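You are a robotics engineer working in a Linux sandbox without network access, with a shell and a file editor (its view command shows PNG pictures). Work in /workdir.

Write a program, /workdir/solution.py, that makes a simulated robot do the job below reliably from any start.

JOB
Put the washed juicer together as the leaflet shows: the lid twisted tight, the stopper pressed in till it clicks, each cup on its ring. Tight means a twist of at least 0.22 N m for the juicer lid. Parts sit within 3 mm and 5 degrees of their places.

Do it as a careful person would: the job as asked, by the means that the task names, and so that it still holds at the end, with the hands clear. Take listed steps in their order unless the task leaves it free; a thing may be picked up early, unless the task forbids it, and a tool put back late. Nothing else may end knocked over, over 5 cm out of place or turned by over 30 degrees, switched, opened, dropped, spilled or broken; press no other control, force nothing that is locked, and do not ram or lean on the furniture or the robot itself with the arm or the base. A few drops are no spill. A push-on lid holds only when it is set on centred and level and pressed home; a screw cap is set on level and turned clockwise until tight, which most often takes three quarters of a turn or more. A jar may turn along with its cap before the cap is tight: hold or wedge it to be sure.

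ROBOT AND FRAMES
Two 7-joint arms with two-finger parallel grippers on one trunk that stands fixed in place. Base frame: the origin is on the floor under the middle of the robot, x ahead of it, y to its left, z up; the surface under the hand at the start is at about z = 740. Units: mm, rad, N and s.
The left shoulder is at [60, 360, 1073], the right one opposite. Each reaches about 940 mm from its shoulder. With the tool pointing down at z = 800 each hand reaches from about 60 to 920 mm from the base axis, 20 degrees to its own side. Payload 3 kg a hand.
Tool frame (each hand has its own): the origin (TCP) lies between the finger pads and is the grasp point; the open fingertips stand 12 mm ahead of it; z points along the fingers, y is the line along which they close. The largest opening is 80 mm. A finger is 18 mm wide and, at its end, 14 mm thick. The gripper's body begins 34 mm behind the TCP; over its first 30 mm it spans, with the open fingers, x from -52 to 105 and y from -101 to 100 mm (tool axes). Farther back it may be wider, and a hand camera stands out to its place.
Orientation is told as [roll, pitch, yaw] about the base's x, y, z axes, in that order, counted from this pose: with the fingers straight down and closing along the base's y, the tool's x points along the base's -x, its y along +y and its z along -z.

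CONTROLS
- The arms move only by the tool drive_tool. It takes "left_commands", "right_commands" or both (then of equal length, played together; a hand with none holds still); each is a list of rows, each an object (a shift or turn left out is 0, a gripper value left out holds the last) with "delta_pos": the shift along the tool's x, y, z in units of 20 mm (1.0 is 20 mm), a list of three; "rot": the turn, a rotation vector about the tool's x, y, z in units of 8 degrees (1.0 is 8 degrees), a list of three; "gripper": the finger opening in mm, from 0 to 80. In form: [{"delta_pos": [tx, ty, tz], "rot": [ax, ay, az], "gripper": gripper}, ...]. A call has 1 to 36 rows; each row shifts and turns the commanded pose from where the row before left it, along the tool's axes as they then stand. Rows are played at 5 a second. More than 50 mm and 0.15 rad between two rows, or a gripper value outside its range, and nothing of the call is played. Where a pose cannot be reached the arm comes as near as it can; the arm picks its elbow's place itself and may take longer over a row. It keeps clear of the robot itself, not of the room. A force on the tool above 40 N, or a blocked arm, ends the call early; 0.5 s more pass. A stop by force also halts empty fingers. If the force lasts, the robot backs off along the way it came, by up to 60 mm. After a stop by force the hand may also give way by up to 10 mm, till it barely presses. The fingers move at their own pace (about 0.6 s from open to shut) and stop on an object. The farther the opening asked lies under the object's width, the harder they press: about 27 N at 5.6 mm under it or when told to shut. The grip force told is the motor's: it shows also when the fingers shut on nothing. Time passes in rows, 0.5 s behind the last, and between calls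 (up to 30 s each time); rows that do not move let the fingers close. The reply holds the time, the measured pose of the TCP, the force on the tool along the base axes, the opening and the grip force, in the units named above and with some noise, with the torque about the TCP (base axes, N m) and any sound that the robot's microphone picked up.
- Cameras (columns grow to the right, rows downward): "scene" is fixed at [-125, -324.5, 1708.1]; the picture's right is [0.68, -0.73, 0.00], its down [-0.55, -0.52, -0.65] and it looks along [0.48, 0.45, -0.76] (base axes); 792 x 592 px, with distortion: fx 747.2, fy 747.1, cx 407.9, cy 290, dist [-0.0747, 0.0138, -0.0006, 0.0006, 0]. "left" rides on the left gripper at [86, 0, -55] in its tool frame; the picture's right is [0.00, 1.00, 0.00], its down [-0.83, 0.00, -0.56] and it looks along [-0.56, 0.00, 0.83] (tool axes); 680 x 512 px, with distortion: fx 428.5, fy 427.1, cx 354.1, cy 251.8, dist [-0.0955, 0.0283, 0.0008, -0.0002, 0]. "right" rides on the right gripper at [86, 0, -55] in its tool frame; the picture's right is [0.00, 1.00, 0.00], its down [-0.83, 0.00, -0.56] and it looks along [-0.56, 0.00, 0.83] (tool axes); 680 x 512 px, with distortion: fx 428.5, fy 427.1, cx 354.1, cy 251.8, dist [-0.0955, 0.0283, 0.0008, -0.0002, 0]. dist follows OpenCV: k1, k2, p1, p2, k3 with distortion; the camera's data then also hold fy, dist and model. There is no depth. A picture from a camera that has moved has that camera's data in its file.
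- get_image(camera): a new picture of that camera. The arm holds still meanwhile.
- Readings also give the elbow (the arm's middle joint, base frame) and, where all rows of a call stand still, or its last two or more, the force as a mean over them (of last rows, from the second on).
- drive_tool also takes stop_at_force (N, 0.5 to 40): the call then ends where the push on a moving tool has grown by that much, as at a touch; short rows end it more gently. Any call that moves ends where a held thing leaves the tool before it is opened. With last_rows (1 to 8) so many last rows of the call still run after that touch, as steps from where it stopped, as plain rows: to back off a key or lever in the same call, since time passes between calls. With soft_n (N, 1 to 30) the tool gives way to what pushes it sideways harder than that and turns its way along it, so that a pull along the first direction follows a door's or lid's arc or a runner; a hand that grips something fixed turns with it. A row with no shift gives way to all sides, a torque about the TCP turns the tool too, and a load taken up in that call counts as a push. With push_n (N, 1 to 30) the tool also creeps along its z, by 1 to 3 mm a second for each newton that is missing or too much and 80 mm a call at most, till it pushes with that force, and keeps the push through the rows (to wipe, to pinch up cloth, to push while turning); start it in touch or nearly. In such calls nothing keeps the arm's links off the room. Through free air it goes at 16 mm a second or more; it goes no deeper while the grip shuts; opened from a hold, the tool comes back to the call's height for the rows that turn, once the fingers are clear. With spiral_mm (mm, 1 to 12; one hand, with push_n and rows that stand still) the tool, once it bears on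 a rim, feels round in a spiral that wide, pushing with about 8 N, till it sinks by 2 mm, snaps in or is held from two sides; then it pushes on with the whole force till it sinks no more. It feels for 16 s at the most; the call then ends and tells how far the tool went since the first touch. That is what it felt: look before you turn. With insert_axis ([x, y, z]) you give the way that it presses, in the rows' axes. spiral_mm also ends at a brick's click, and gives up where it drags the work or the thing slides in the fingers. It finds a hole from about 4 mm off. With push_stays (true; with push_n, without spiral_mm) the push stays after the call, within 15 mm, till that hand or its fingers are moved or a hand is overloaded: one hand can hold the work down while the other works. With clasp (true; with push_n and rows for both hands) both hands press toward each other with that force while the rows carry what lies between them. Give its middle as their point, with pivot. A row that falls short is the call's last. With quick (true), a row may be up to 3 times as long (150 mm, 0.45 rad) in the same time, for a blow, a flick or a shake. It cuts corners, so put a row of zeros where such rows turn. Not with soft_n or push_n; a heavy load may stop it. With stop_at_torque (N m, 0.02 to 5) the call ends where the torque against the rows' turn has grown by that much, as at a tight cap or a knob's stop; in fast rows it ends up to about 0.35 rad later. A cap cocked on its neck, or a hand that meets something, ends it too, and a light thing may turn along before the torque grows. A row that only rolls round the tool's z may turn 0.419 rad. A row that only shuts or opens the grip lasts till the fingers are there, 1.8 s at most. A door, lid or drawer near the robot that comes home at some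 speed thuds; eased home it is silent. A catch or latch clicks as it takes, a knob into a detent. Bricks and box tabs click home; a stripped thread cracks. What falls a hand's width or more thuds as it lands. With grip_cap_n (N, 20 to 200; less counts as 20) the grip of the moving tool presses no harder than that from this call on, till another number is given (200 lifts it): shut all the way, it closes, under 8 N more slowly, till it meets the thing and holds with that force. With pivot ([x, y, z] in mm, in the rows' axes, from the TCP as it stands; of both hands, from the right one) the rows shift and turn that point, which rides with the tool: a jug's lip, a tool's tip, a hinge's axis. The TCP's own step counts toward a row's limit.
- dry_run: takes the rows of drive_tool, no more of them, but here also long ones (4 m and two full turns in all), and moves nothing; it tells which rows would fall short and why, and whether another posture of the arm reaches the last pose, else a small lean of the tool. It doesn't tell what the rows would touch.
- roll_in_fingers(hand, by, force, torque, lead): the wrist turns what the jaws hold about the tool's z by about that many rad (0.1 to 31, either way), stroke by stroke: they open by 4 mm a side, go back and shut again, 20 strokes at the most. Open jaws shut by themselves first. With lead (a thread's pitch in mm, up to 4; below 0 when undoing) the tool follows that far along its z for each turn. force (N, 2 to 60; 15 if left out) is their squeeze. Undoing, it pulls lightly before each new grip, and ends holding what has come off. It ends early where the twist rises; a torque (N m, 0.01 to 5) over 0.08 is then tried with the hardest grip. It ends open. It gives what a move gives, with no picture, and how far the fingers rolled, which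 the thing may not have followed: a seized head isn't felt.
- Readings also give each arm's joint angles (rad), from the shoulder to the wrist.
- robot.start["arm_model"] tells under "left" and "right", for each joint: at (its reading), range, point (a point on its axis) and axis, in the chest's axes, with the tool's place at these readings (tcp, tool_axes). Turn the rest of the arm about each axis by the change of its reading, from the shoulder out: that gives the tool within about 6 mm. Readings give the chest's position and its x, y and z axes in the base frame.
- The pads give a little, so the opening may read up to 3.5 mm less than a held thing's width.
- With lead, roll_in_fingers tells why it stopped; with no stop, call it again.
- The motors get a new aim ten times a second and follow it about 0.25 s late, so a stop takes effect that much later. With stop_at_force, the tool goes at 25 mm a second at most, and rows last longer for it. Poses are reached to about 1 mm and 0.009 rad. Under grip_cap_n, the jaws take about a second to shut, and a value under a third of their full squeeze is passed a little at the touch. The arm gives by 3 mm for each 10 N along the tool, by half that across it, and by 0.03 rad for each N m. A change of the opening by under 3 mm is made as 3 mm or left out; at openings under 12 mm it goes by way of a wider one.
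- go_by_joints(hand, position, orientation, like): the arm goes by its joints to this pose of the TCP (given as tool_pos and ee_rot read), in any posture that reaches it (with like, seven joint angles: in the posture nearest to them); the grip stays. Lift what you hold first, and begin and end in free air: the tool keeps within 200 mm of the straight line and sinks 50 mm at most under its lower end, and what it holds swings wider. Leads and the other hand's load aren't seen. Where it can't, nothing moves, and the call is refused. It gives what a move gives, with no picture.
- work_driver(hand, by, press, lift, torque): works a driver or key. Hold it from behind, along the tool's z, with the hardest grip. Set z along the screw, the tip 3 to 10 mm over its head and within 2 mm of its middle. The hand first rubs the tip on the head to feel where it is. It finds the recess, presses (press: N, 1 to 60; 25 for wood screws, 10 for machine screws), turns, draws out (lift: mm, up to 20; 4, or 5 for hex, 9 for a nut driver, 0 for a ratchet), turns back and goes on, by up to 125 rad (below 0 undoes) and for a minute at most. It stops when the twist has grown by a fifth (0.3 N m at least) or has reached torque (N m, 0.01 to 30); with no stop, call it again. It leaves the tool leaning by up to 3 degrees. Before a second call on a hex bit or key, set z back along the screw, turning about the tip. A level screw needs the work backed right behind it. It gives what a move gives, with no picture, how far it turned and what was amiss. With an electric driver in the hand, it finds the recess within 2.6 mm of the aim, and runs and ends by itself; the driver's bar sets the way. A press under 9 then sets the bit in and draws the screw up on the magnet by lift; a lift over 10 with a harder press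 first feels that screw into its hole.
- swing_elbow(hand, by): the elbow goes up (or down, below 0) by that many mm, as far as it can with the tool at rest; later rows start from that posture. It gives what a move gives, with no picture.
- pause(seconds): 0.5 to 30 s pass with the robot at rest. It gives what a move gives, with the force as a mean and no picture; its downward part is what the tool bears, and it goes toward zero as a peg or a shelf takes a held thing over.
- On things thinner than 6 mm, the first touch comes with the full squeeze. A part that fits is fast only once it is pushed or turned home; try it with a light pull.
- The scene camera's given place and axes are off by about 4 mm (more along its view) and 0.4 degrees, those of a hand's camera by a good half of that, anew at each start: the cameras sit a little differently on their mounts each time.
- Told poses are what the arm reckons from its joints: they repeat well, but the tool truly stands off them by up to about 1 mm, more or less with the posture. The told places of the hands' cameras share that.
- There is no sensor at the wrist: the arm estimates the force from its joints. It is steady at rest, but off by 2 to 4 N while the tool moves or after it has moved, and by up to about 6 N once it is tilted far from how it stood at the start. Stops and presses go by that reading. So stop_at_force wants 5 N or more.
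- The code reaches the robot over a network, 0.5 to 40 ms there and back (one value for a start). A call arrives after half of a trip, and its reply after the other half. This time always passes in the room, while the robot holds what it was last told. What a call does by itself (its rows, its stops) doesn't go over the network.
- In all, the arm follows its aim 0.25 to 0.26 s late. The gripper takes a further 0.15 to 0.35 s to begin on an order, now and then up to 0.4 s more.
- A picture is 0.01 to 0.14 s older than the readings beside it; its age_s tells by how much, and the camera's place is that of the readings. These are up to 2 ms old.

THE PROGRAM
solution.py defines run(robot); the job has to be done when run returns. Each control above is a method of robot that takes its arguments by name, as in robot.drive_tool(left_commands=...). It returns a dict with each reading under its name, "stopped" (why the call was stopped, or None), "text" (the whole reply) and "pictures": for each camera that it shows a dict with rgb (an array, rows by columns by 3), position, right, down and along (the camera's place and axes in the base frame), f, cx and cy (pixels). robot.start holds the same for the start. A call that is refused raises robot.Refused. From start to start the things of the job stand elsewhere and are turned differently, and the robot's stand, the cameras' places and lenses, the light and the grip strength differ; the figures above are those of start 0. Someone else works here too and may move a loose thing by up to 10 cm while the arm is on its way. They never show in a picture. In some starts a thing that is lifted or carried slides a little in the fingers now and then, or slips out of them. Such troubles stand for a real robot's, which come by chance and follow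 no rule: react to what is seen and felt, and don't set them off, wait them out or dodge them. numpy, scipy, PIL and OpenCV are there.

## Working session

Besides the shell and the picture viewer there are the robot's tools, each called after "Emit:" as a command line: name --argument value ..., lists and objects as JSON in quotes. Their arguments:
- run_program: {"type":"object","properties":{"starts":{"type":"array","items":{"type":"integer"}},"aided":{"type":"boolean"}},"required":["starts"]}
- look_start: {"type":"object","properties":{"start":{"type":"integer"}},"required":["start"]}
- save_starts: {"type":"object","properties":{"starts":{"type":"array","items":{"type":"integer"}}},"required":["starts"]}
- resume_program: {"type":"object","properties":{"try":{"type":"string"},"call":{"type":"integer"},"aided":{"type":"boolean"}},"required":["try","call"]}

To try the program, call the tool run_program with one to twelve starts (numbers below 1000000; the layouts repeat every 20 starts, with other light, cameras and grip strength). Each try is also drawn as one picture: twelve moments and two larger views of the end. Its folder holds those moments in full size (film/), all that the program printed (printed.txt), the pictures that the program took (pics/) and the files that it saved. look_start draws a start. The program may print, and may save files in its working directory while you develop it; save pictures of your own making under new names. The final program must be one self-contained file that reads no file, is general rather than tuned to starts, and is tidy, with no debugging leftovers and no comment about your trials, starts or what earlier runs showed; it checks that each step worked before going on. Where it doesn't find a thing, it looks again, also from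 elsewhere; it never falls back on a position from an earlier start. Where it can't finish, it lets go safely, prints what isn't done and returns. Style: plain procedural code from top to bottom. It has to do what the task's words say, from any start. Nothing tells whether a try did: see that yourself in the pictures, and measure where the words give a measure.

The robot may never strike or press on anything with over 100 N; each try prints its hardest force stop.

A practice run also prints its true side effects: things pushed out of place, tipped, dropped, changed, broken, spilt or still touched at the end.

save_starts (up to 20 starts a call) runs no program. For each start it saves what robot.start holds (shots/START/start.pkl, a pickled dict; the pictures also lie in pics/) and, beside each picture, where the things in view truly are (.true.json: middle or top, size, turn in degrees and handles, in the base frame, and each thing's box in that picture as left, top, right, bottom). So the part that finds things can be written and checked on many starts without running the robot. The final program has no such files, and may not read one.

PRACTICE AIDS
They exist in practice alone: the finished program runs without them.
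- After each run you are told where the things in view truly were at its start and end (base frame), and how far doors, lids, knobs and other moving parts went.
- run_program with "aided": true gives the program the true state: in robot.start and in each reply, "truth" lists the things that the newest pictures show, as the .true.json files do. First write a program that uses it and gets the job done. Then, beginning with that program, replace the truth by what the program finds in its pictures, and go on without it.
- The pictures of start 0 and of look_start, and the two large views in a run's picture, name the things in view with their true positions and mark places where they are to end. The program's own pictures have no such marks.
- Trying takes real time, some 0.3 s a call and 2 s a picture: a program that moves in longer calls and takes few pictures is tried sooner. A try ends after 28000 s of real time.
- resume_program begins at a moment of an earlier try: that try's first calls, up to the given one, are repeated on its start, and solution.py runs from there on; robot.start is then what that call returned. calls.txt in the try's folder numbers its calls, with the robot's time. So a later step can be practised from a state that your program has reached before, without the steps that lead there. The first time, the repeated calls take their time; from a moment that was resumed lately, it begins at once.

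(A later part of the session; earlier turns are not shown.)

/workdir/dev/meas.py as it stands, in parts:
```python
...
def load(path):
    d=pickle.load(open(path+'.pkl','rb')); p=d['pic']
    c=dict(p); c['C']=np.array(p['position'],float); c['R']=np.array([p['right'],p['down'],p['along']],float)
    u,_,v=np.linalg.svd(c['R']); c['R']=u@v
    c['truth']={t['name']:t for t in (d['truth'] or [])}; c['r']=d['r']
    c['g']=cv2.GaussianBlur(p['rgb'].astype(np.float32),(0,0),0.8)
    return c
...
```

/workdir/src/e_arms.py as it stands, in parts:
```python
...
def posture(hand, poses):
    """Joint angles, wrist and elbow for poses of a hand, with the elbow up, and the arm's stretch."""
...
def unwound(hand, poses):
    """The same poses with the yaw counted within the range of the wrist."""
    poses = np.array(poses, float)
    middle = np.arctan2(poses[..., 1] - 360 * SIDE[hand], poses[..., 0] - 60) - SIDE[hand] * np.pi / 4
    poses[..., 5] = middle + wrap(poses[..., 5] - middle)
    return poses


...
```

```bash
cd /workdir; export OMP_NUM_THREADS=1 OPENBLAS_NUM_THREADS=1
ls runs/006_start0 | head -50; cat > dev/t9.py <<'EOF'
from pl import *
st=pickle.load(open('/workdir/shots/0/start.pkl','rb'))
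for k,v in st['arm_model']['left'].items(): print(k,v)
for f in sorted(glob.glob('/workdir/runs/006_start0/*.pkl'))+sorted(glob.glob('/workdir/runs/013_start0/*.pkl'))+sorted(glob.glob('/workdir/runs/014_start0/*.pkl'))+sorted(glob.glob('/workdir/runs/012_start0/*.pkl')):
    r=pickle.load(open(f,'rb'))['r']
    for h in HANDS:
        p=unwound(h,list(r[h+'_tool_pos'])+list(r[h+'_ee_rot']))
        if p[2]<1000:
            j,w,e,s=posture(h,p)
            print(f[-22:],h[0],p[:3].round(),(p[3:]/DEG).round(),r[h+'_joint angles'],j.round(2),s.round())
EOF
cd dev; python t9.py
```

```text
aug_a.pkl
aug_a.png
aug_b.pkl
aug_b.png
aug_c.pkl
aug_c.png
aug_d.pkl
aug_d.png
aug_e.pkl
aug_e.png
bowl_h.pkl
bowl_h.png
cage_a.pkl
cage_a.png
cage_b.pkl
cage_b.png
cage_c.pkl
cage_c.png
cage_d.pkl
cage_d.png
cage_e.pkl
cage_e.png
cage_f.pkl
cage_f.png
calls.txt
film
film.png
finger_0.pkl
finger_0.png
pics
printed.txt
seal_a.pkl
seal_a.png
seal_b.pkl
seal_b.png
seal_c.pkl
seal_c.png
seal_d.pkl
seal_d.png
seal_e.pkl
seal_e.png
seal_f.pkl
seal_f.png
solution.py
str_a.pkl
str_a.png
str_b.pkl
str_b.png
str_c.pkl
str_c.png
at [-0.15568, -0.20159, 0.02862, 2.33071, 0.00593, 1.01281, -0.13125]
range [[-2.86234, 2.86234], [-1.72788, 1.72788], [-2.86234, 2.86234], [0.10472, 3.03687], [-2.86234, 2.86234], [-0.57596, 3.12414], [-3.64774, 2.07694]]
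point [[60.0, 360.0, 0.0], [60.0, 360.0, 0.0], [-2.5, 350.2, 309.6], [77.7, 360.4, 326.1], [444.0, 408.1, 192.6], [444.0, 408.1, 192.6], [531.1, 419.7, 85.5]]
axis [[0.0, 0.0, -1.0], [-0.155, 0.9879, 0.0], [0.1978, 0.031, -0.9798], [-0.1272, 0.9919, 0.0057], [-0.8408, -0.1109, 0.5299], [-0.1303, 0.9915, 0.0007], [0.0006, -0.0007, 1.0]]
slides [False, False, False, False, False, False, False]
tcp [531.1, 419.8, -14.5]
tool_axes [[-1.0, 0.0005, 0.0006], [0.0005, 1.0, 0.0007], [-0.0006, 0.0007, -1.0]]
s/006_start0/aug_a.pkl l [301. 121. 857.] [  0.   0. -20.] [-0.424, -0.428, 1.424, 2.85, 0.906, 0.548, -0.185] [ 0.78 -0.12 -0.    2.92 -0.    0.35  0.44] 252.0
s/006_start0/aug_a.pkl r [477.  33. 968.] [  0. -44.  70.] [0.761, 0.112, 0.04, 2.327, 1.602, 0.286, -1.923] [ 0.8   0.11  0.    2.31  1.57  0.29 -1.97] 437.0
s/006_start0/aug_b.pkl l [301. 121. 852.] [  0.   0. -20.] [-0.442, -0.367, 1.435, 2.855, 0.848, 0.492, -0.145] [ 0.78 -0.1  -0.    2.91 -0.    0.33  0.44] 253.0
s/006_start0/aug_b.pkl r [478.  33. 968.] [  0. -44.  70.] [0.761, 0.112, 0.04, 2.327, 1.602, 0.286, -1.923] [ 0.8   0.11  0.    2.31  1.57  0.29 -1.97] 437.0
s/006_start0/aug_c.pkl l [520. 150. 990.] [ -0.  -0. -20.] [-0.271, -0.028, 0.696, 2.321, 0.026, 0.841, 0.065] [ 0.43 -0.02 -0.    2.32  0.    0.84  0.08] 435.0
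s/006_start0/aug_c.pkl r [477.  33. 968.] [  0. -44.  70.] [0.761, 0.11, 0.04, 2.327, 1.602, 0.286, -1.923] [ 0.8   0.11  0.    2.31  1.57  0.29 -1.97] 437.0
s/006_start0/aug_d.pkl l [522. 151. 990.] [ -0.  -0. -20.] [-0.271, -0.023, 0.695, 2.314, 0.021, 0.843, 0.066] [ 0.42 -0.02 -0.    2.32  0.    0.84  0.08] 436.0
s/006_start0/aug_d.pkl r [477.  33. 968.] [  0. -44.  70.] [0.761, 0.112, 0.04, 2.327, 1.602, 0.286, -1.923] [ 0.8   0.11  0.    2.31  1.57  0.29 -1.97] 437.0
s/006_start0/aug_e.pkl l [521. 150. 934.] [ -0.  -0. -20.] [-0.253, 0.105, 0.677, 2.361, -0.099, 0.698, 0.154] [0.43 0.08 0.   2.36 0.   0.69 0.08] 423.0
s/006_start0/aug_e.pkl r [477.  33. 968.] [  0. -44.  70.] [0.761, 0.112, 0.04, 2.327, 1.602, 0.286, -1.923] [ 0.8   0.11  0.    2.31  1.57  0.29 -1.97] 437.0
/006_start0/bowl_h.pkl l [568. 151. 955.] [ -0.   0. -90.] [-0.08, 0.176, 0.476, 2.189, -0.113, 0.805, -1.105] [ 0.39  0.16  0.    2.19 -0.    0.8  -1.18] 471.0
/006_start0/bowl_h.pkl r [448.  27. 985.] [  0. -36.  60.] [0.836, 0.016, 0.054, 2.463, 1.105, 0.106, -1.229] [ 0.9   0.08  0.    2.25  0.43  0.21 -2.  ] 454.0
/006_start0/cage_a.pkl l [351. 420. 846.] [0. 0. 0.] [-0.646, -0.204, 0.56, 3.032, 0.368, 0.304, -0.445] [-0.2  -0.18 -0.    3.04 -0.    0.28 -0.2 ] 211.0
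/006_start0/cage_a.pkl r [477.  33. 968.] [  0. -44.  70.] [0.761, 0.112, 0.038, 2.327, 1.602, 0.286, -1.923] [ 0.8   0.11  0.    2.31  1.57  0.29 -1.97] 438.0
/006_start0/cage_b.pkl l [351. 421. 840.] [0. 0. 0.] [-0.738, -0.18, 0.665, 3.028, 0.405, 0.281, -0.473] [-0.21 -0.15 -0.    3.04 -0.01  0.26 -0.2 ] 211.0
/006_start0/cage_b.pkl r [477.  33. 968.] [  0. -44.  70.] [0.761, 0.11, 0.038, 2.327, 1.602, 0.286, -1.922] [ 0.8   0.11  0.    2.31  1.57  0.29 -1.97] 438.0
/006_start0/cage_c.pkl l [520. 195. 965.] [ 0.  0. -0.] [-0.918, -0.079, 1.264, 2.396, 0.105, 0.775, 0.271] [ 0.35 -0.02 -0.    2.4  -0.    0.77  0.35] 414.0
/006_start0/cage_c.pkl r [477.  33. 968.] [  0. -44.  70.] [0.761, 0.112, 0.038, 2.327, 1.602, 0.286, -1.922] [ 0.8   0.11  0.    2.31  1.57  0.29 -1.97] 438.0
/006_start0/cage_d.pkl l [520. 192. 965.] [0. 0. 0.] [-0.922, -0.066, 1.271, 2.393, 0.091, 0.775, 0.284] [ 0.35 -0.02 -0.    2.39 -0.    0.77  0.35] 414.0
/006_start0/cage_d.pkl r [477.  33. 968.] [  0. -44.  70.] [0.761, 0.112, 0.038, 2.327, 1.602, 0.286, -1.923] [ 0.8   0.11  0.    2.31  1.57  0.29 -1.97] 438.0
/006_start0/cage_e.pkl l [520. 192. 900.] [0. 0. 0.] [-0.766, 0.258, 1.091, 2.416, -0.389, 0.642, 0.628] [ 0.35  0.11  0.    2.43 -0.    0.6   0.35] 404.0
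/006_start0/cage_e.pkl r [477.  33. 968.] [  0. -44.  70.] [0.761, 0.112, 0.038, 2.327, 1.602, 0.286, -1.922] [ 0.8   0.11  0.    2.31  1.57  0.29 -1.97] 437.0
/006_start0/cage_f.pkl l [520. 192. 969.] [ 0.  0. -0.] [-0.937, -0.105, 1.286, 2.389, 0.143, 0.787, 0.244] [ 0.35 -0.03 -0.    2.39 -0.    0.78  0.35] 415.0
/006_start0/cage_f.pkl r [477.  33. 968.] [  0. -44.  70.] [0.761, 0.112, 0.038, 2.327, 1.602, 0.286, -1.922] [ 0.8   0.11  0.    2.31  1.57  0.29 -1.97] 438.0
06_start0/finger_0.pkl l [568. 151. 955.] [ -0.   0. -90.] [-0.08, 0.176, 0.476, 2.187, -0.113, 0.805, -1.103] [ 0.39  0.16  0.    2.19  0.    0.8  -1.18] 471.0
06_start0/finger_0.pkl r [477.  34. 968.] [  0. -44.  70.] [0.761, 0.112, 0.037, 2.325, 1.604, 0.29, -1.927] [ 0.8   0.11  0.    2.31  1.57  0.29 -1.98] 438.0
/006_start0/seal_a.pkl l [560. 485. 803.] [-0. -0. -0.] [-0.387, 0.412, 0.126, 2.33, -0.122, 0.405, -0.166] [-0.24  0.41  0.    2.33  0.01  0.4  -0.26] 432.0
/006_start0/seal_a.pkl r [477.  33. 968.] [  0. -44.  70.] [0.763, 0.112, 0.038, 2.327, 1.604, 0.286, -1.923] [ 0.8   0.11  0.    2.31  1.57  0.29 -1.98] 437.0
/006_start0/seal_b.pkl l [559. 485. 797.] [-0. -0. -0.] [-0.384, 0.424, 0.12, 2.33, -0.122, 0.391, -0.168] [-0.25  0.42  0.    2.33  0.01  0.39 -0.26] 432.0
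/006_start0/seal_b.pkl r [477.  33. 968.] [  0. -44.  70.] [0.761, 0.112, 0.038, 2.327, 1.602, 0.286, -1.923] [ 0.8   0.11  0.    2.31  1.57  0.29 -1.97] 438.0
/006_start0/seal_c.pkl l [521. 150. 906.] [-0. -0. -0.] [-0.016, 0.152, 0.436, 2.375, -0.108, 0.627, 0.497] [ 0.43  0.14  0.    2.38 -0.    0.62  0.42] 419.0
/006_start0/seal_c.pkl r [477.  33. 968.] [  0. -44.  70.] [0.761, 0.112, 0.038, 2.327, 1.602, 0.286, -1.923] [ 0.8   0.11  0.    2.31  1.57  0.29 -1.97] 437.0
/006_start0/seal_d.pkl l [523. 151. 905.] [-0. -0. -0.] [-0.016, 0.157, 0.433, 2.368, -0.112, 0.628, 0.496] [0.42 0.14 0.   2.37 0.   0.62 0.42] 421.0
/006_start0/seal_d.pkl r [477.  33. 968.] [  0. -44.  70.] [0.761, 0.112, 0.038, 2.327, 1.602, 0.286, -1.923] [ 0.8   0.11  0.    2.31  1.57  0.29 -1.97] 437.0
/006_start0/seal_e.pkl l [523. 151. 879.] [-0. -0. -0.] [0.0, 0.223, 0.412, 2.372, -0.164, 0.567, 0.534] [0.42 0.2  0.   2.37 0.   0.56 0.42] 420.0
/006_start0/seal_e.pkl r [477.  33. 968.] [  0. -44.  70.] [0.761, 0.112, 0.038, 2.327, 1.602, 0.286, -1.923] [ 0.8   0.11  0.    2.31  1.57  0.29 -1.97] 437.0
/006_start0/seal_f.pkl l [523. 151. 950.] [-0. -0. -0.] [-0.019, 0.059, 0.443, 2.347, -0.037, 0.737, 0.443] [0.42 0.05 0.   2.35 0.   0.74 0.42] 428.0
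/006_start0/seal_f.pkl r [477.  33. 968.] [  0. -44.  70.] [0.761, 0.112, 0.038, 2.327, 1.602, 0.286, -1.923] [ 0.8   0.11  0.    2.31  1.57  0.29 -1.97] 437.0
s/006_start0/str_a.pkl l [472. 412. 853.] [0. 0. 0.] [-1.011, 0.106, 0.845, 2.674, -0.209, 0.407, 0.024] [-0.13  0.07  0.    2.68 -0.01  0.4  -0.12] 328.0
s/006_start0/str_a.pkl r [477.  33. 968.] [  0. -44.  70.] [0.761, 0.112, 0.04, 2.327, 1.604, 0.286, -1.923] [ 0.8   0.11  0.    2.31  1.57  0.29 -1.98] 437.0
s/006_start0/str_b.pkl l [472. 413. 847.] [0. 0. 0.] [-1.033, 0.138, 0.853, 2.67, -0.278, 0.394, 0.073] [-0.13  0.09  0.    2.68 -0.01  0.38 -0.12] 328.0
s/006_start0/str_b.pkl r [477.  33. 968.] [  0. -44.  70.] [0.761, 0.112, 0.04, 2.327, 1.602, 0.286, -1.922] [ 0.8   0.11  0.    2.31  1.57  0.29 -1.97] 437.0
s/006_start0/str_c.pkl l [520. 189. 975.] [0. 0. 0.] [-1.077, -0.229, 1.424, 2.372, 0.307, 0.829, 0.133] [ 0.36 -0.04 -0.    2.38 -0.    0.8   0.36] 418.0
s/006_start0/str_c.pkl r [477.  33. 968.] [  0. -44.  70.] [0.761, 0.112, 0.04, 2.327, 1.602, 0.286, -1.923] [ 0.8   0.11  0.    2.31  1.57  0.29 -1.98] 437.0
s/006_start0/str_d.pkl l [521. 188. 974.] [ 0.  0. -0.] [-1.084, -0.225, 1.433, 2.368, 0.304, 0.829, 0.138] [ 0.36 -0.03 -0.    2.38 -0.    0.8   0.36] 419.0
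s/006_start0/str_d.pkl r [478.  33. 968.] [  0. -44.  70.] [0.761, 0.112, 0.04, 2.327, 1.602, 0.286, -1.923] [ 0.8   0.11  0.    2.31  1.57  0.29 -1.97] 437.0
s/006_start0/str_e.pkl l [521. 188. 907.] [0. 0. 0.] [-1.56, -0.302, 1.941, 2.402, 0.457, 0.682, 0.033] [0.36 0.1  0.   2.42 0.   0.62 0.36] 406.0
s/006_start0/str_e.pkl r [477.  33. 968.] [  0. -44.  70.] [0.761, 0.112, 0.04, 2.327, 1.602, 0.286, -1.923] [ 0.8   0.11  0.    2.31  1.57  0.29 -1.97] 437.0
s/006_start0/str_f.pkl l [521. 188. 976.] [0. 0. 0.] [-1.058, -0.209, 1.407, 2.37, 0.283, 0.829, 0.152] [ 0.36 -0.04 -0.    2.38  0.    0.8   0.36] 419.0
s/006_start0/str_f.pkl r [478.  33. 968.] [  0. -44.  70.] [0.761, 0.112, 0.04, 2.327, 1.602, 0.286, -1.922] [ 0.8   0.11  0.    2.31  1.57  0.29 -1.97] 438.0
runs/013_start0/h0.pkl l [524. 238. 879.] [  0. -15. -93.] [-0.297, 0.154, 0.51, 2.487, 0.382, 0.508, -1.747] [ 0.22  0.14  0.    2.48  0.52  0.54 -1.84] 390.0
runs/013_start0/h0.pkl r [516.  64. 914.] [ -0. -15.  87.] [2.857, -0.677, -2.098, 2.047, -0.651, 0.635, -0.405] [ 0.73  0.36  0.    2.07  0.35  0.55 -1.07] 502.0
runs/013_start0/h1.pkl l [523. 238. 879.] [  0. -15. -93.] [-0.297, 0.154, 0.51, 2.487, 0.382, 0.508, -1.747] [ 0.22  0.14  0.    2.48  0.51  0.54 -1.84] 390.0
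runs/013_start0/h1.pkl r [516.  64. 893.] [ -0. -15.  87.] [2.85, -0.757, -2.096, 2.037, -0.766, 0.634, -0.34] [ 0.73  0.4   0.    2.07  0.38  0.51 -1.1 ] 502.0
s/013_start0/hop_a.pkl r [ 778. -296.  829.] [ 0.  0. 60.] [2.616, -1.079, -2.276, 1.401, -0.874, 1.068, -0.543] [ 0.09  0.83  0.    1.46 -0.    0.86 -0.96] 634.0
s/013_start0/hop_b.pkl r [ 779. -296.  830.] [ 0.  0. 60.] [2.608, -1.087, -2.258, 1.398, -0.888, 1.079, -0.538] [ 0.09  0.83  0.    1.45 -0.    0.86 -0.96] 635.0
s/013_start0/hop_e.pkl r [596.  54. 996.] [ 0.  0. 60.] [2.848, -1.161, -1.649, 1.545, -1.154, 1.51, 0.178] [ 0.66  0.46  0.    1.62  0.    1.06 -0.39] 603.0
_start0/left_cup_a.pkl l [629. 582. 830.] [ -0.  55. -70.] [-0.501, 0.766, 0.429, 1.761, -1.26, 1.405, -0.618] [-0.14  0.71  0.    1.78 -1.03  1.21 -0.69] 571.0
_start0/left_cup_a.pkl r [ 343. -558.  963.] [ -0.  55. -90.] [0.703, -1.127, -1.583, 2.421, -0.302, 1.438, 1.255] [-0.91  0.04  0.    2.4   0.52  1.56  0.41] 414.0
_start0/left_cup_b.pkl l [621. 600. 803.] [ -0.  55. -70.] [-0.513, 0.806, 0.396, 1.759, -1.295, 1.36, -0.597] [-0.18  0.76  0.    1.78 -1.07  1.17 -0.66] 572.0
_start0/left_cup_b.pkl r [ 343. -558.  963.] [ -0.  55. -90.] [0.703, -1.127, -1.583, 2.419, -0.302, 1.438, 1.255] [-0.91  0.04  0.    2.4   0.52  1.56  0.41] 414.0
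_start0/left_cup_c.pkl l [609. 636. 843.] [ -1.  55. -71.] [-0.585, 0.705, 0.401, 1.82, -1.295, 1.332, -0.663] [-0.24  0.66  0.    1.84 -1.1   1.15 -0.72] 559.0
_start0/left_cup_c.pkl r [ 343. -558.  963.] [ -0.  55. -90.] [0.703, -1.127, -1.583, 2.419, -0.302, 1.44, 1.255] [-0.92  0.04  0.    2.39  0.52  1.56  0.41] 414.0
_start0/left_cup_d.pkl l [521. 305. 813.] [-0. 55. 90.] [-0.639, 0.496, 0.478, 2.335, 1.004, 0.899, 0.517] [-0.16  0.45  0.    2.32  1.18  1.07  0.43] 437.0
_start0/left_cup_d.pkl r [ 342. -559.  963.] [ -0.  55. -90.] [0.703, -1.126, -1.583, 2.419, -0.3, 1.438, 1.253] [-0.92  0.04  0.    2.39  0.52  1.56  0.41] 414.0
_start0/left_cup_e.pkl l [519. 252. 813.] [ 0. 55. 90.] [-0.578, 0.497, 0.539, 2.36, 1.103, 0.822, 0.515] [-0.04  0.43  0.    2.34  1.29  1.03  0.43] 430.0
_start0/left_cup_e.pkl r [ 343. -558.  963.] [ -0.  55. -90.] [0.703, -1.126, -1.583, 2.419, -0.3, 1.438, 1.253] [-0.92  0.04  0.    2.4   0.52  1.56  0.41] 414.0
_start0/left_cup_f.pkl l [520. 312. 820.] [-0. 55. 90.] [-0.639, 0.469, 0.461, 2.339, 0.997, 0.925, 0.522] [-0.18  0.43  0.    2.32  1.16  1.08  0.44] 435.0
_start0/left_cup_f.pkl r [ 343. -559.  963.] [ -0.  55. -90.] [0.703, -1.126, -1.583, 2.419, -0.3, 1.438, 1.253] [-0.92  0.04  0.    2.39  0.52  1.56  0.41] 414.0
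_start0/left_cup_g.pkl l [520. 372. 971.] [-0. 55. 90.] [-0.735, 0.106, 0.401, 2.328, 0.895, 1.29, 0.714] [-0.34  0.1   0.    2.32  0.92  1.32  0.7 ] 434.0
_start0/left_cup_g.pkl r [ 343. -558.  963.] [ -0.  55. -90.] [0.703, -1.126, -1.583, 2.419, -0.3, 1.438, 1.253] [-0.91  0.04  0.    2.39  0.52  1.56  0.41] 414.0
ns/013_start0/pu_a.pkl r [ 456. -232.  880.] [ 0.  0. 20.] [1.808, -1.15, -1.58, 2.555, -1.332, 1.22, 0.829] [ 0.31 -0.01 -0.    2.67  0.    0.48 -0.04] 329.0
ns/013_start0/pu_b.pkl r [ 456. -231.  862.] [ 0.  0. 20.] [1.829, -1.148, -1.634, 2.553, -1.372, 1.189, 0.841] [ 0.31  0.04  0.    2.68  0.01  0.43 -0.04] 329.0
ns/013_start0/pu_e.pkl r [618.  30. 996.] [ 0.  0. 20.] [2.815, -1.147, -1.669, 1.525, -1.136, 1.499, 0.813] [0.61 0.47 0.   1.6  0.   1.07 0.26] 607.0
start0/right_cup_a.pkl r [ 630. -273.  830.] [ -0.  55. -70.] [2.016, -1.459, -1.894, 1.806, -0.489, 1.138, 1.445] [-0.09  0.71  0.    1.77  0.87  1.34  0.61] 574.0
start0/right_cup_b.pkl r [ 622. -253.  803.] [ -0.  55. -70.] [2.049, -1.463, -1.948, 1.829, -0.483, 1.063, 1.426] [-0.05  0.75  0.    1.79  0.91  1.29  0.58] 570.0
start0/right_cup_c.pkl r [ 610. -218.  844.] [ -0.  55. -70.] [2.047, -1.403, -1.897, 1.929, -0.457, 1.011, 1.501] [0.01 0.63 0.   1.88 0.94 1.27 0.62] 549.0
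start0/right_cup_d.pkl r [ 476. -354.  813.] [ -0.  55. -90.] [1.408, -1.304, -2.002, 2.471, -0.567, 0.737, 1.508] [-0.3   0.39  0.    2.41  1.08  1.1   0.37] 409.0
start0/right_cup_e.pkl r [ 342. -438.  812.] [  0.  55. -90.] [0.913, -1.168, -1.998, 2.674, -0.593, 0.956, 1.281] [-0.64  0.26  0.    2.65  0.82  1.11  0.21] 338.0
start0/right_cup_f.pkl r [ 343. -498.  814.] [ -0.  55. -90.] [0.888, -1.171, -1.972, 2.539, -0.545, 1.096, 1.204] [-0.78  0.32  0.    2.52  0.68  1.18  0.23] 376.0
start0/right_cup_g.pkl r [ 343. -559.  963.] [  0.  55. -90.] [0.702, -1.127, -1.581, 2.423, -0.304, 1.436, 1.257] [-0.92  0.04  0.    2.4   0.52  1.56  0.41] 413.0
runs/013_start0/s1.pkl l [525. 250. 918.] [  0. -15. -93.] [-0.318, 0.044, 0.503, 2.477, 0.407, 0.63, -1.763] [ 0.19  0.04  0.    2.47  0.44  0.64 -1.78] 391.0
runs/013_start0/s1.pkl r [516.  54. 931.] [ -0. -15.  87.] [2.742, -0.721, -1.977, 2.061, -0.735, 0.7, -0.361] [ 0.72  0.31  0.    2.09  0.34  0.58 -1.07] 496.0
runs/013_start0/s2.pkl l [525. 250. 918.] [  0. -15. -93.] [-0.318, 0.044, 0.503, 2.477, 0.407, 0.63, -1.763] [ 0.19  0.04  0.    2.47  0.44  0.64 -1.78] 391.0
runs/013_start0/s2.pkl r [516.  54. 931.] [ -0. -15.  87.] [2.742, -0.721, -1.977, 2.061, -0.735, 0.7, -0.361] [ 0.72  0.31  0.    2.09  0.34  0.58 -1.07] 496.0
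013_start0/stop_g1.pkl l [524. 238. 879.] [  0. -15. -93.] [-0.297, 0.155, 0.51, 2.487, 0.38, 0.506, -1.745] [ 0.23  0.14  0.    2.48  0.52  0.54 -1.84] 390.0
013_start0/stop_g1.pkl r [516.  64. 893.] [ -0. -15.  87.] [2.838, -0.773, -2.08, 2.035, -0.794, 0.644, -0.326] [ 0.74  0.4   0.    2.07  0.38  0.51 -1.1 ] 501.0
013_start0/stop_g3.pkl l [524. 238. 878.] [  0. -15. -93.] [-0.297, 0.157, 0.508, 2.485, 0.379, 0.504, -1.745] [ 0.23  0.14  0.    2.48  0.52  0.54 -1.84] 390.0
013_start0/stop_g3.pkl r [516.  64. 893.] [ -0. -15.  87.] [2.838, -0.773, -2.08, 2.035, -0.792, 0.644, -0.326] [ 0.74  0.4   0.    2.08  0.38  0.51 -1.1 ] 501.0
013_start0/stop_g5.pkl l [524. 239. 878.] [  0. -15. -93.] [-0.297, 0.161, 0.508, 2.484, 0.377, 0.504, -1.745] [ 0.22  0.14  0.    2.47  0.52  0.54 -1.84] 390.0
013_start0/stop_g5.pkl r [516.  64. 894.] [ -0. -15.  87.] [2.838, -0.773, -2.079, 2.033, -0.792, 0.646, -0.326] [ 0.74  0.4   0.    2.08  0.38  0.51 -1.1 ] 501.0
013_start0/stop_g7.pkl l [524. 238. 877.] [  0. -15. -93.] [-0.295, 0.162, 0.506, 2.484, 0.375, 0.501, -1.745] [ 0.23  0.14  0.    2.48  0.52  0.53 -1.84] 390.0
013_start0/stop_g7.pkl r [515.  64. 895.] [ -0. -15.  87.] [2.836, -0.771, -2.077, 2.033, -0.791, 0.646, -0.328] [ 0.74  0.39  0.    2.08  0.38  0.51 -1.1 ] 501.0
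013_start0/stop_g9.pkl l [524. 239. 877.] [  0. -15. -93.] [-0.295, 0.164, 0.506, 2.484, 0.374, 0.499, -1.745] [ 0.23  0.14  0.    2.48  0.52  0.53 -1.85] 390.0
013_start0/stop_g9.pkl r [516.  64. 896.] [ -0. -15.  87.] [2.836, -0.771, -2.075, 2.033, -0.789, 0.646, -0.328] [ 0.74  0.39  0.    2.08  0.38  0.51 -1.1 ] 501.0
s/014_start0/hop_a.pkl r [ 778. -297.  831.] [-0.  0. 60.] [0.099, 0.827, -0.012, 1.456, 0.002, 0.86, -0.962] [ 0.09  0.83  0.    1.45 -0.01  0.86 -0.95] 634.0
s/014_start0/hop_b.pkl r [ 778. -296.  830.] [-0.  0. 60.] [0.096, 0.827, -0.007, 1.457, -0.003, 0.859, -0.958] [ 0.09  0.83  0.    1.46 -0.01  0.86 -0.95] 634.0
ns/014_start0/pu_a.pkl r [376. -80. 881.] [-0.  1. 20.] [0.527, 0.0, 0.199, 2.653, 0.005, 0.497, 0.375] [ 0.73 -0.   -0.    2.65  0.    0.5   0.38] 336.0
ns/014_start0/pu_b.pkl r [376. -80. 862.] [-0.  0. 20.] [0.524, 0.056, 0.197, 2.655, -0.033, 0.442, 0.405] [ 0.72  0.05  0.    2.65 -0.01  0.44  0.38] 336.0
start0/right_cup_a.pkl r [ 467. -282.  829.] [  0.  55. -70.] [0.026, 0.389, -0.143, 2.349, 0.955, 1.222, 0.36] [-0.12  0.38  0.    2.36  0.91  1.18  0.38] 425.0
start0/right_cup_b.pkl r [ 459. -262.  802.] [  0.  55. -70.] [0.045, 0.447, -0.11, 2.356, 1.016, 1.164, 0.319] [-0.07  0.44  0.    2.36  0.98  1.13  0.34] 424.0
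start0/right_cup_c.pkl r [ 446. -227.  842.] [  0.  55. -70.] [0.087, 0.304, -0.075, 2.445, 1.038, 1.15, 0.4] [0.01 0.3  0.   2.45 1.02 1.13 0.41] 399.0
start0/right_cup_d.pkl r [520.  -4. 812.] [  0.  55. -90.] [0.382, 0.539, 0.129, 2.155, 1.684, 0.756, 0.545] [0.51 0.53 0.   2.16 1.72 0.81 0.55] 480.0
start0/right_cup_e.pkl r [520.  47. 813.] [  0.  55. -90.] [0.44, 0.592, 0.171, 2.063, 1.719, 0.686, 0.583] [0.6  0.58 0.   2.07 1.77 0.76 0.6 ] 503.0
start0/right_cup_f.pkl r [519. -12. 820.] [  0.  55. -90.] [0.36, 0.513, 0.136, 2.178, 1.67, 0.766, 0.546] [0.49 0.51 0.   2.18 1.7  0.82 0.56] 474.0
start0/right_cup_g.pkl r [519. -72. 970.] [  0.  55. -90.] [0.284, 0.098, 0.084, 2.358, 1.389, 0.885, 0.866] [0.37 0.1  0.   2.36 1.39 0.89 0.86] 424.0
/012_start0/gate_c.pkl l [560. -80. 835.] [  0. -15. -96.] [0.386, 0.653, 0.326, 1.869, 0.061, 0.51, -1.091] [ 0.7   0.63  0.    1.85  0.42  0.55 -1.32] 555.0
/012_start0/gate_d.pkl r [516.  67. 913.] [ -0. -15.  87.] [2.796, -0.782, -2.012, 2.023, -0.803, 0.7, -0.314] [ 0.73  0.36  0.    2.07  0.35  0.55 -1.07] 504.0
/012_start0/gate_e.pkl r [515.  65. 914.] [ -0. -15.  87.] [2.787, -0.778, -2.005, 2.032, -0.803, 0.698, -0.314] [ 0.73  0.36  0.    2.07  0.36  0.55 -1.07] 502.0
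/012_start0/gate_f.pkl r [514.  66. 881.] [ -0. -15.  87.] [2.817, -0.85, -2.051, 2.023, -0.902, 0.668, -0.267] [ 0.74  0.42  0.    2.07  0.4   0.49 -1.12] 502.0
/012_start0/gate_g.pkl r [514.  55. 916.] [ -0. -15.  87.] [2.73, -0.801, -1.96, 2.053, -0.845, 0.719, -0.3] [ 0.72  0.34  0.    2.1   0.36  0.55 -1.09] 495.0
/012_start0/stop_a.pkl r [ 348. -169.  821.] [  0.  -0. 200.] [1.974, -1.084, -1.724, 2.747, -1.503, 1.07, -1.967] [ 0.59  0.04  0.    2.88 -0.    0.23 -2.9 ] 262.0
/012_start0/stop_b.pkl r [330. 237. 823.] [ 0.  0. 90.] [1.752, 0.812, -0.681, 1.754, 0.672, 0.824, -0.824] [ 1.15  0.66  0.    1.79  0.    0.69 -0.43] 569.0
/012_start0/stop_c.pkl l [330. 235. 915.] [  0. -15. -90.] [-0.084, -0.581, 0.572, 3.03, 0.899, 0.71, -1.871] [ 0.38 -0.52 -0.    3.07  0.48  0.54 -1.6 ] 201.0
/012_start0/stop_c.pkl r [ 400. -251.  999.] [ 0.  0. -0.] [2.513, 0.798, -2.201, 2.717, 0.71, 1.096, -0.243] [ 0.31 -0.49 -0.    2.76  0.    0.88  0.31] 301.0
/012_start0/stop_d.pkl l [524. 239. 906.] [  0. -15. -93.] [-0.307, 0.08, 0.515, 2.48, 0.4, 0.585, -1.745] [ 0.21  0.07  0.    2.47  0.46  0.6  -1.79] 390.0
/012_start0/stop_d.pkl r [ 400. -251.  999.] [ 0.  0. -0.] [2.513, 0.799, -2.201, 2.717, 0.712, 1.096, -0.243] [ 0.31 -0.49 -0.    2.77  0.    0.88  0.31] 301.0
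/012_start0/stop_e.pkl l [524. 239. 906.] [  0. -15. -93.] [-0.305, 0.082, 0.517, 2.48, 0.4, 0.583, -1.745] [ 0.21  0.07  0.    2.48  0.47  0.6  -1.79] 390.0
/012_start0/stop_e.pkl r [ 400. -251.  999.] [ 0.  0. -0.] [2.513, 0.799, -2.201, 2.717, 0.712, 1.096, -0.243] [ 0.31 -0.49 -0.    2.77  0.    0.88  0.31] 301.0
/012_start0/stop_f.pkl l [524. 238. 879.] [  0. -15. -93.] [-0.297, 0.155, 0.51, 2.487, 0.382, 0.506, -1.747] [ 0.23  0.14  0.    2.48  0.52  0.54 -1.84] 390.0
/012_start0/stop_f.pkl r [ 399. -251.  999.] [ 0.  0. -0.] [2.513, 0.799, -2.201, 2.717, 0.712, 1.096, -0.243] [ 0.31 -0.5  -0.    2.77  0.    0.88  0.31] 300.0
012_start0/stop_g0.pkl l [524. 238. 878.] [  0. -15. -93.] [-0.297, 0.157, 0.51, 2.485, 0.38, 0.506, -1.747] [ 0.23  0.14  0.    2.47  0.52  0.54 -1.84] 390.0
012_start0/stop_g0.pkl r [ 399. -251.  999.] [ 0.  0. -0.] [2.513, 0.799, -2.201, 2.717, 0.712, 1.096, -0.243] [ 0.31 -0.5  -0.    2.77  0.    0.88  0.31] 300.0
012_start0/stop_g1.pkl l [524. 238. 878.] [  0. -15. -93.] [-0.297, 0.159, 0.51, 2.485, 0.38, 0.504, -1.747] [ 0.22  0.14  0.    2.48  0.52  0.54 -1.85] 390.0
012_start0/stop_g1.pkl r [ 399. -251.  999.] [ 0.  0. -0.] [2.513, 0.799, -2.201, 2.717, 0.712, 1.096, -0.243] [ 0.31 -0.5  -0.    2.77  0.    0.88  0.31] 300.0
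012_start0/stop_g2.pkl l [524. 239. 877.] [  0. -15. -93.] [-0.298, 0.162, 0.51, 2.487, 0.384, 0.499, -1.752] [ 0.22  0.14  0.    2.48  0.53  0.53 -1.85] 390.0
012_start0/stop_g2.pkl r [ 399. -251.  999.] [ 0.  0. -0.] [2.513, 0.799, -2.201, 2.717, 0.712, 1.096, -0.243] [ 0.31 -0.5  -0.    2.77  0.    0.88  0.31] 300.0
012_start0/stop_g3.pkl l [524. 240. 876.] [  0. -15. -93.] [-0.298, 0.164, 0.508, 2.487, 0.382, 0.496, -1.752] [ 0.22  0.14  0.    2.48  0.53  0.53 -1.85] 390.0
012_start0/stop_g3.pkl r [ 399. -251.  999.] [ 0.  0. -0.] [2.513, 0.799, -2.201, 2.717, 0.712, 1.096, -0.243] [ 0.31 -0.5  -0.    2.77  0.    0.88  0.31] 300.0
012_start0/stop_g4.pkl l [524. 240. 875.] [  0. -15. -93.] [-0.298, 0.166, 0.508, 2.487, 0.384, 0.494, -1.754] [ 0.22  0.15  0.    2.48  0.53  0.53 -1.86] 390.0
012_start0/stop_g4.pkl r [ 399. -251.  999.] [ 0.  0. -0.] [2.513, 0.799, -2.201, 2.717, 0.712, 1.096, -0.243] [ 0.31 -0.5  -0.    2.77  0.    0.88  0.31] 300.0
012_start0/stop_g5.pkl l [525. 240. 873.] [  0. -15. -93.] [-0.297, 0.173, 0.506, 2.485, 0.379, 0.489, -1.751] [ 0.22  0.15  0.    2.47  0.53  0.53 -1.86] 391.0
012_start0/stop_g5.pkl r [ 399. -251.  999.] [ 0.  0. -0.] [2.513, 0.799, -2.201, 2.717, 0.712, 1.096, -0.243] [ 0.31 -0.5  -0.    2.77  0.    0.88  0.31] 300.0
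012_start0/stop_g6.pkl l [525. 240. 872.] [  0. -15. -93.] [-0.297, 0.176, 0.506, 2.485, 0.379, 0.483, -1.752] [ 0.22  0.16  0.    2.47  0.54  0.52 -1.86] 390.0
012_start0/stop_g6.pkl r [ 399. -251.  999.] [ 0.  0. -0.] [2.513, 0.799, -2.201, 2.717, 0.712, 1.096, -0.243] [ 0.31 -0.5  -0.    2.77  0.    0.88  0.31] 300.0
012_start0/stop_g7.pkl l [525. 241. 870.] [  0. -15. -93.] [-0.297, 0.18, 0.504, 2.487, 0.377, 0.48, -1.752] [ 0.22  0.16  0.    2.47  0.54  0.52 -1.87] 391.0
012_start0/stop_g7.pkl r [ 399. -251.  999.] [ 0.  0. -0.] [2.513, 0.799, -2.201, 2.717, 0.712, 1.096, -0.243] [ 0.31 -0.5  -0.    2.77  0.    0.88  0.31] 301.0
012_start0/stop_g8.pkl l [525. 241. 869.] [  0. -15. -93.] [-0.297, 0.185, 0.504, 2.487, 0.377, 0.475, -1.754] [ 0.22  0.16  0.    2.47  0.54  0.51 -1.87] 390.0
012_start0/stop_g8.pkl r [ 399. -251.  999.] [ 0.  0. -0.] [2.513, 0.799, -2.201, 2.717, 0.712, 1.096, -0.243] [ 0.31 -0.5  -0.    2.77  0.    0.88  0.31] 300.0
012_start0/stop_g9.pkl l [525. 241. 868.] [  0. -15. -93.] [-0.297, 0.188, 0.503, 2.485, 0.374, 0.473, -1.752] [ 0.22  0.17  0.    2.47  0.54  0.51 -1.87] 391.0
012_start0/stop_g9.pkl r [ 399. -251.  999.] [ 0.  0. -0.] [2.513, 0.799, -2.201, 2.717, 0.712, 1.096, -0.243] [ 0.31 -0.5  -0.    2.77  0.    0.88  0.31] 300.0
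```

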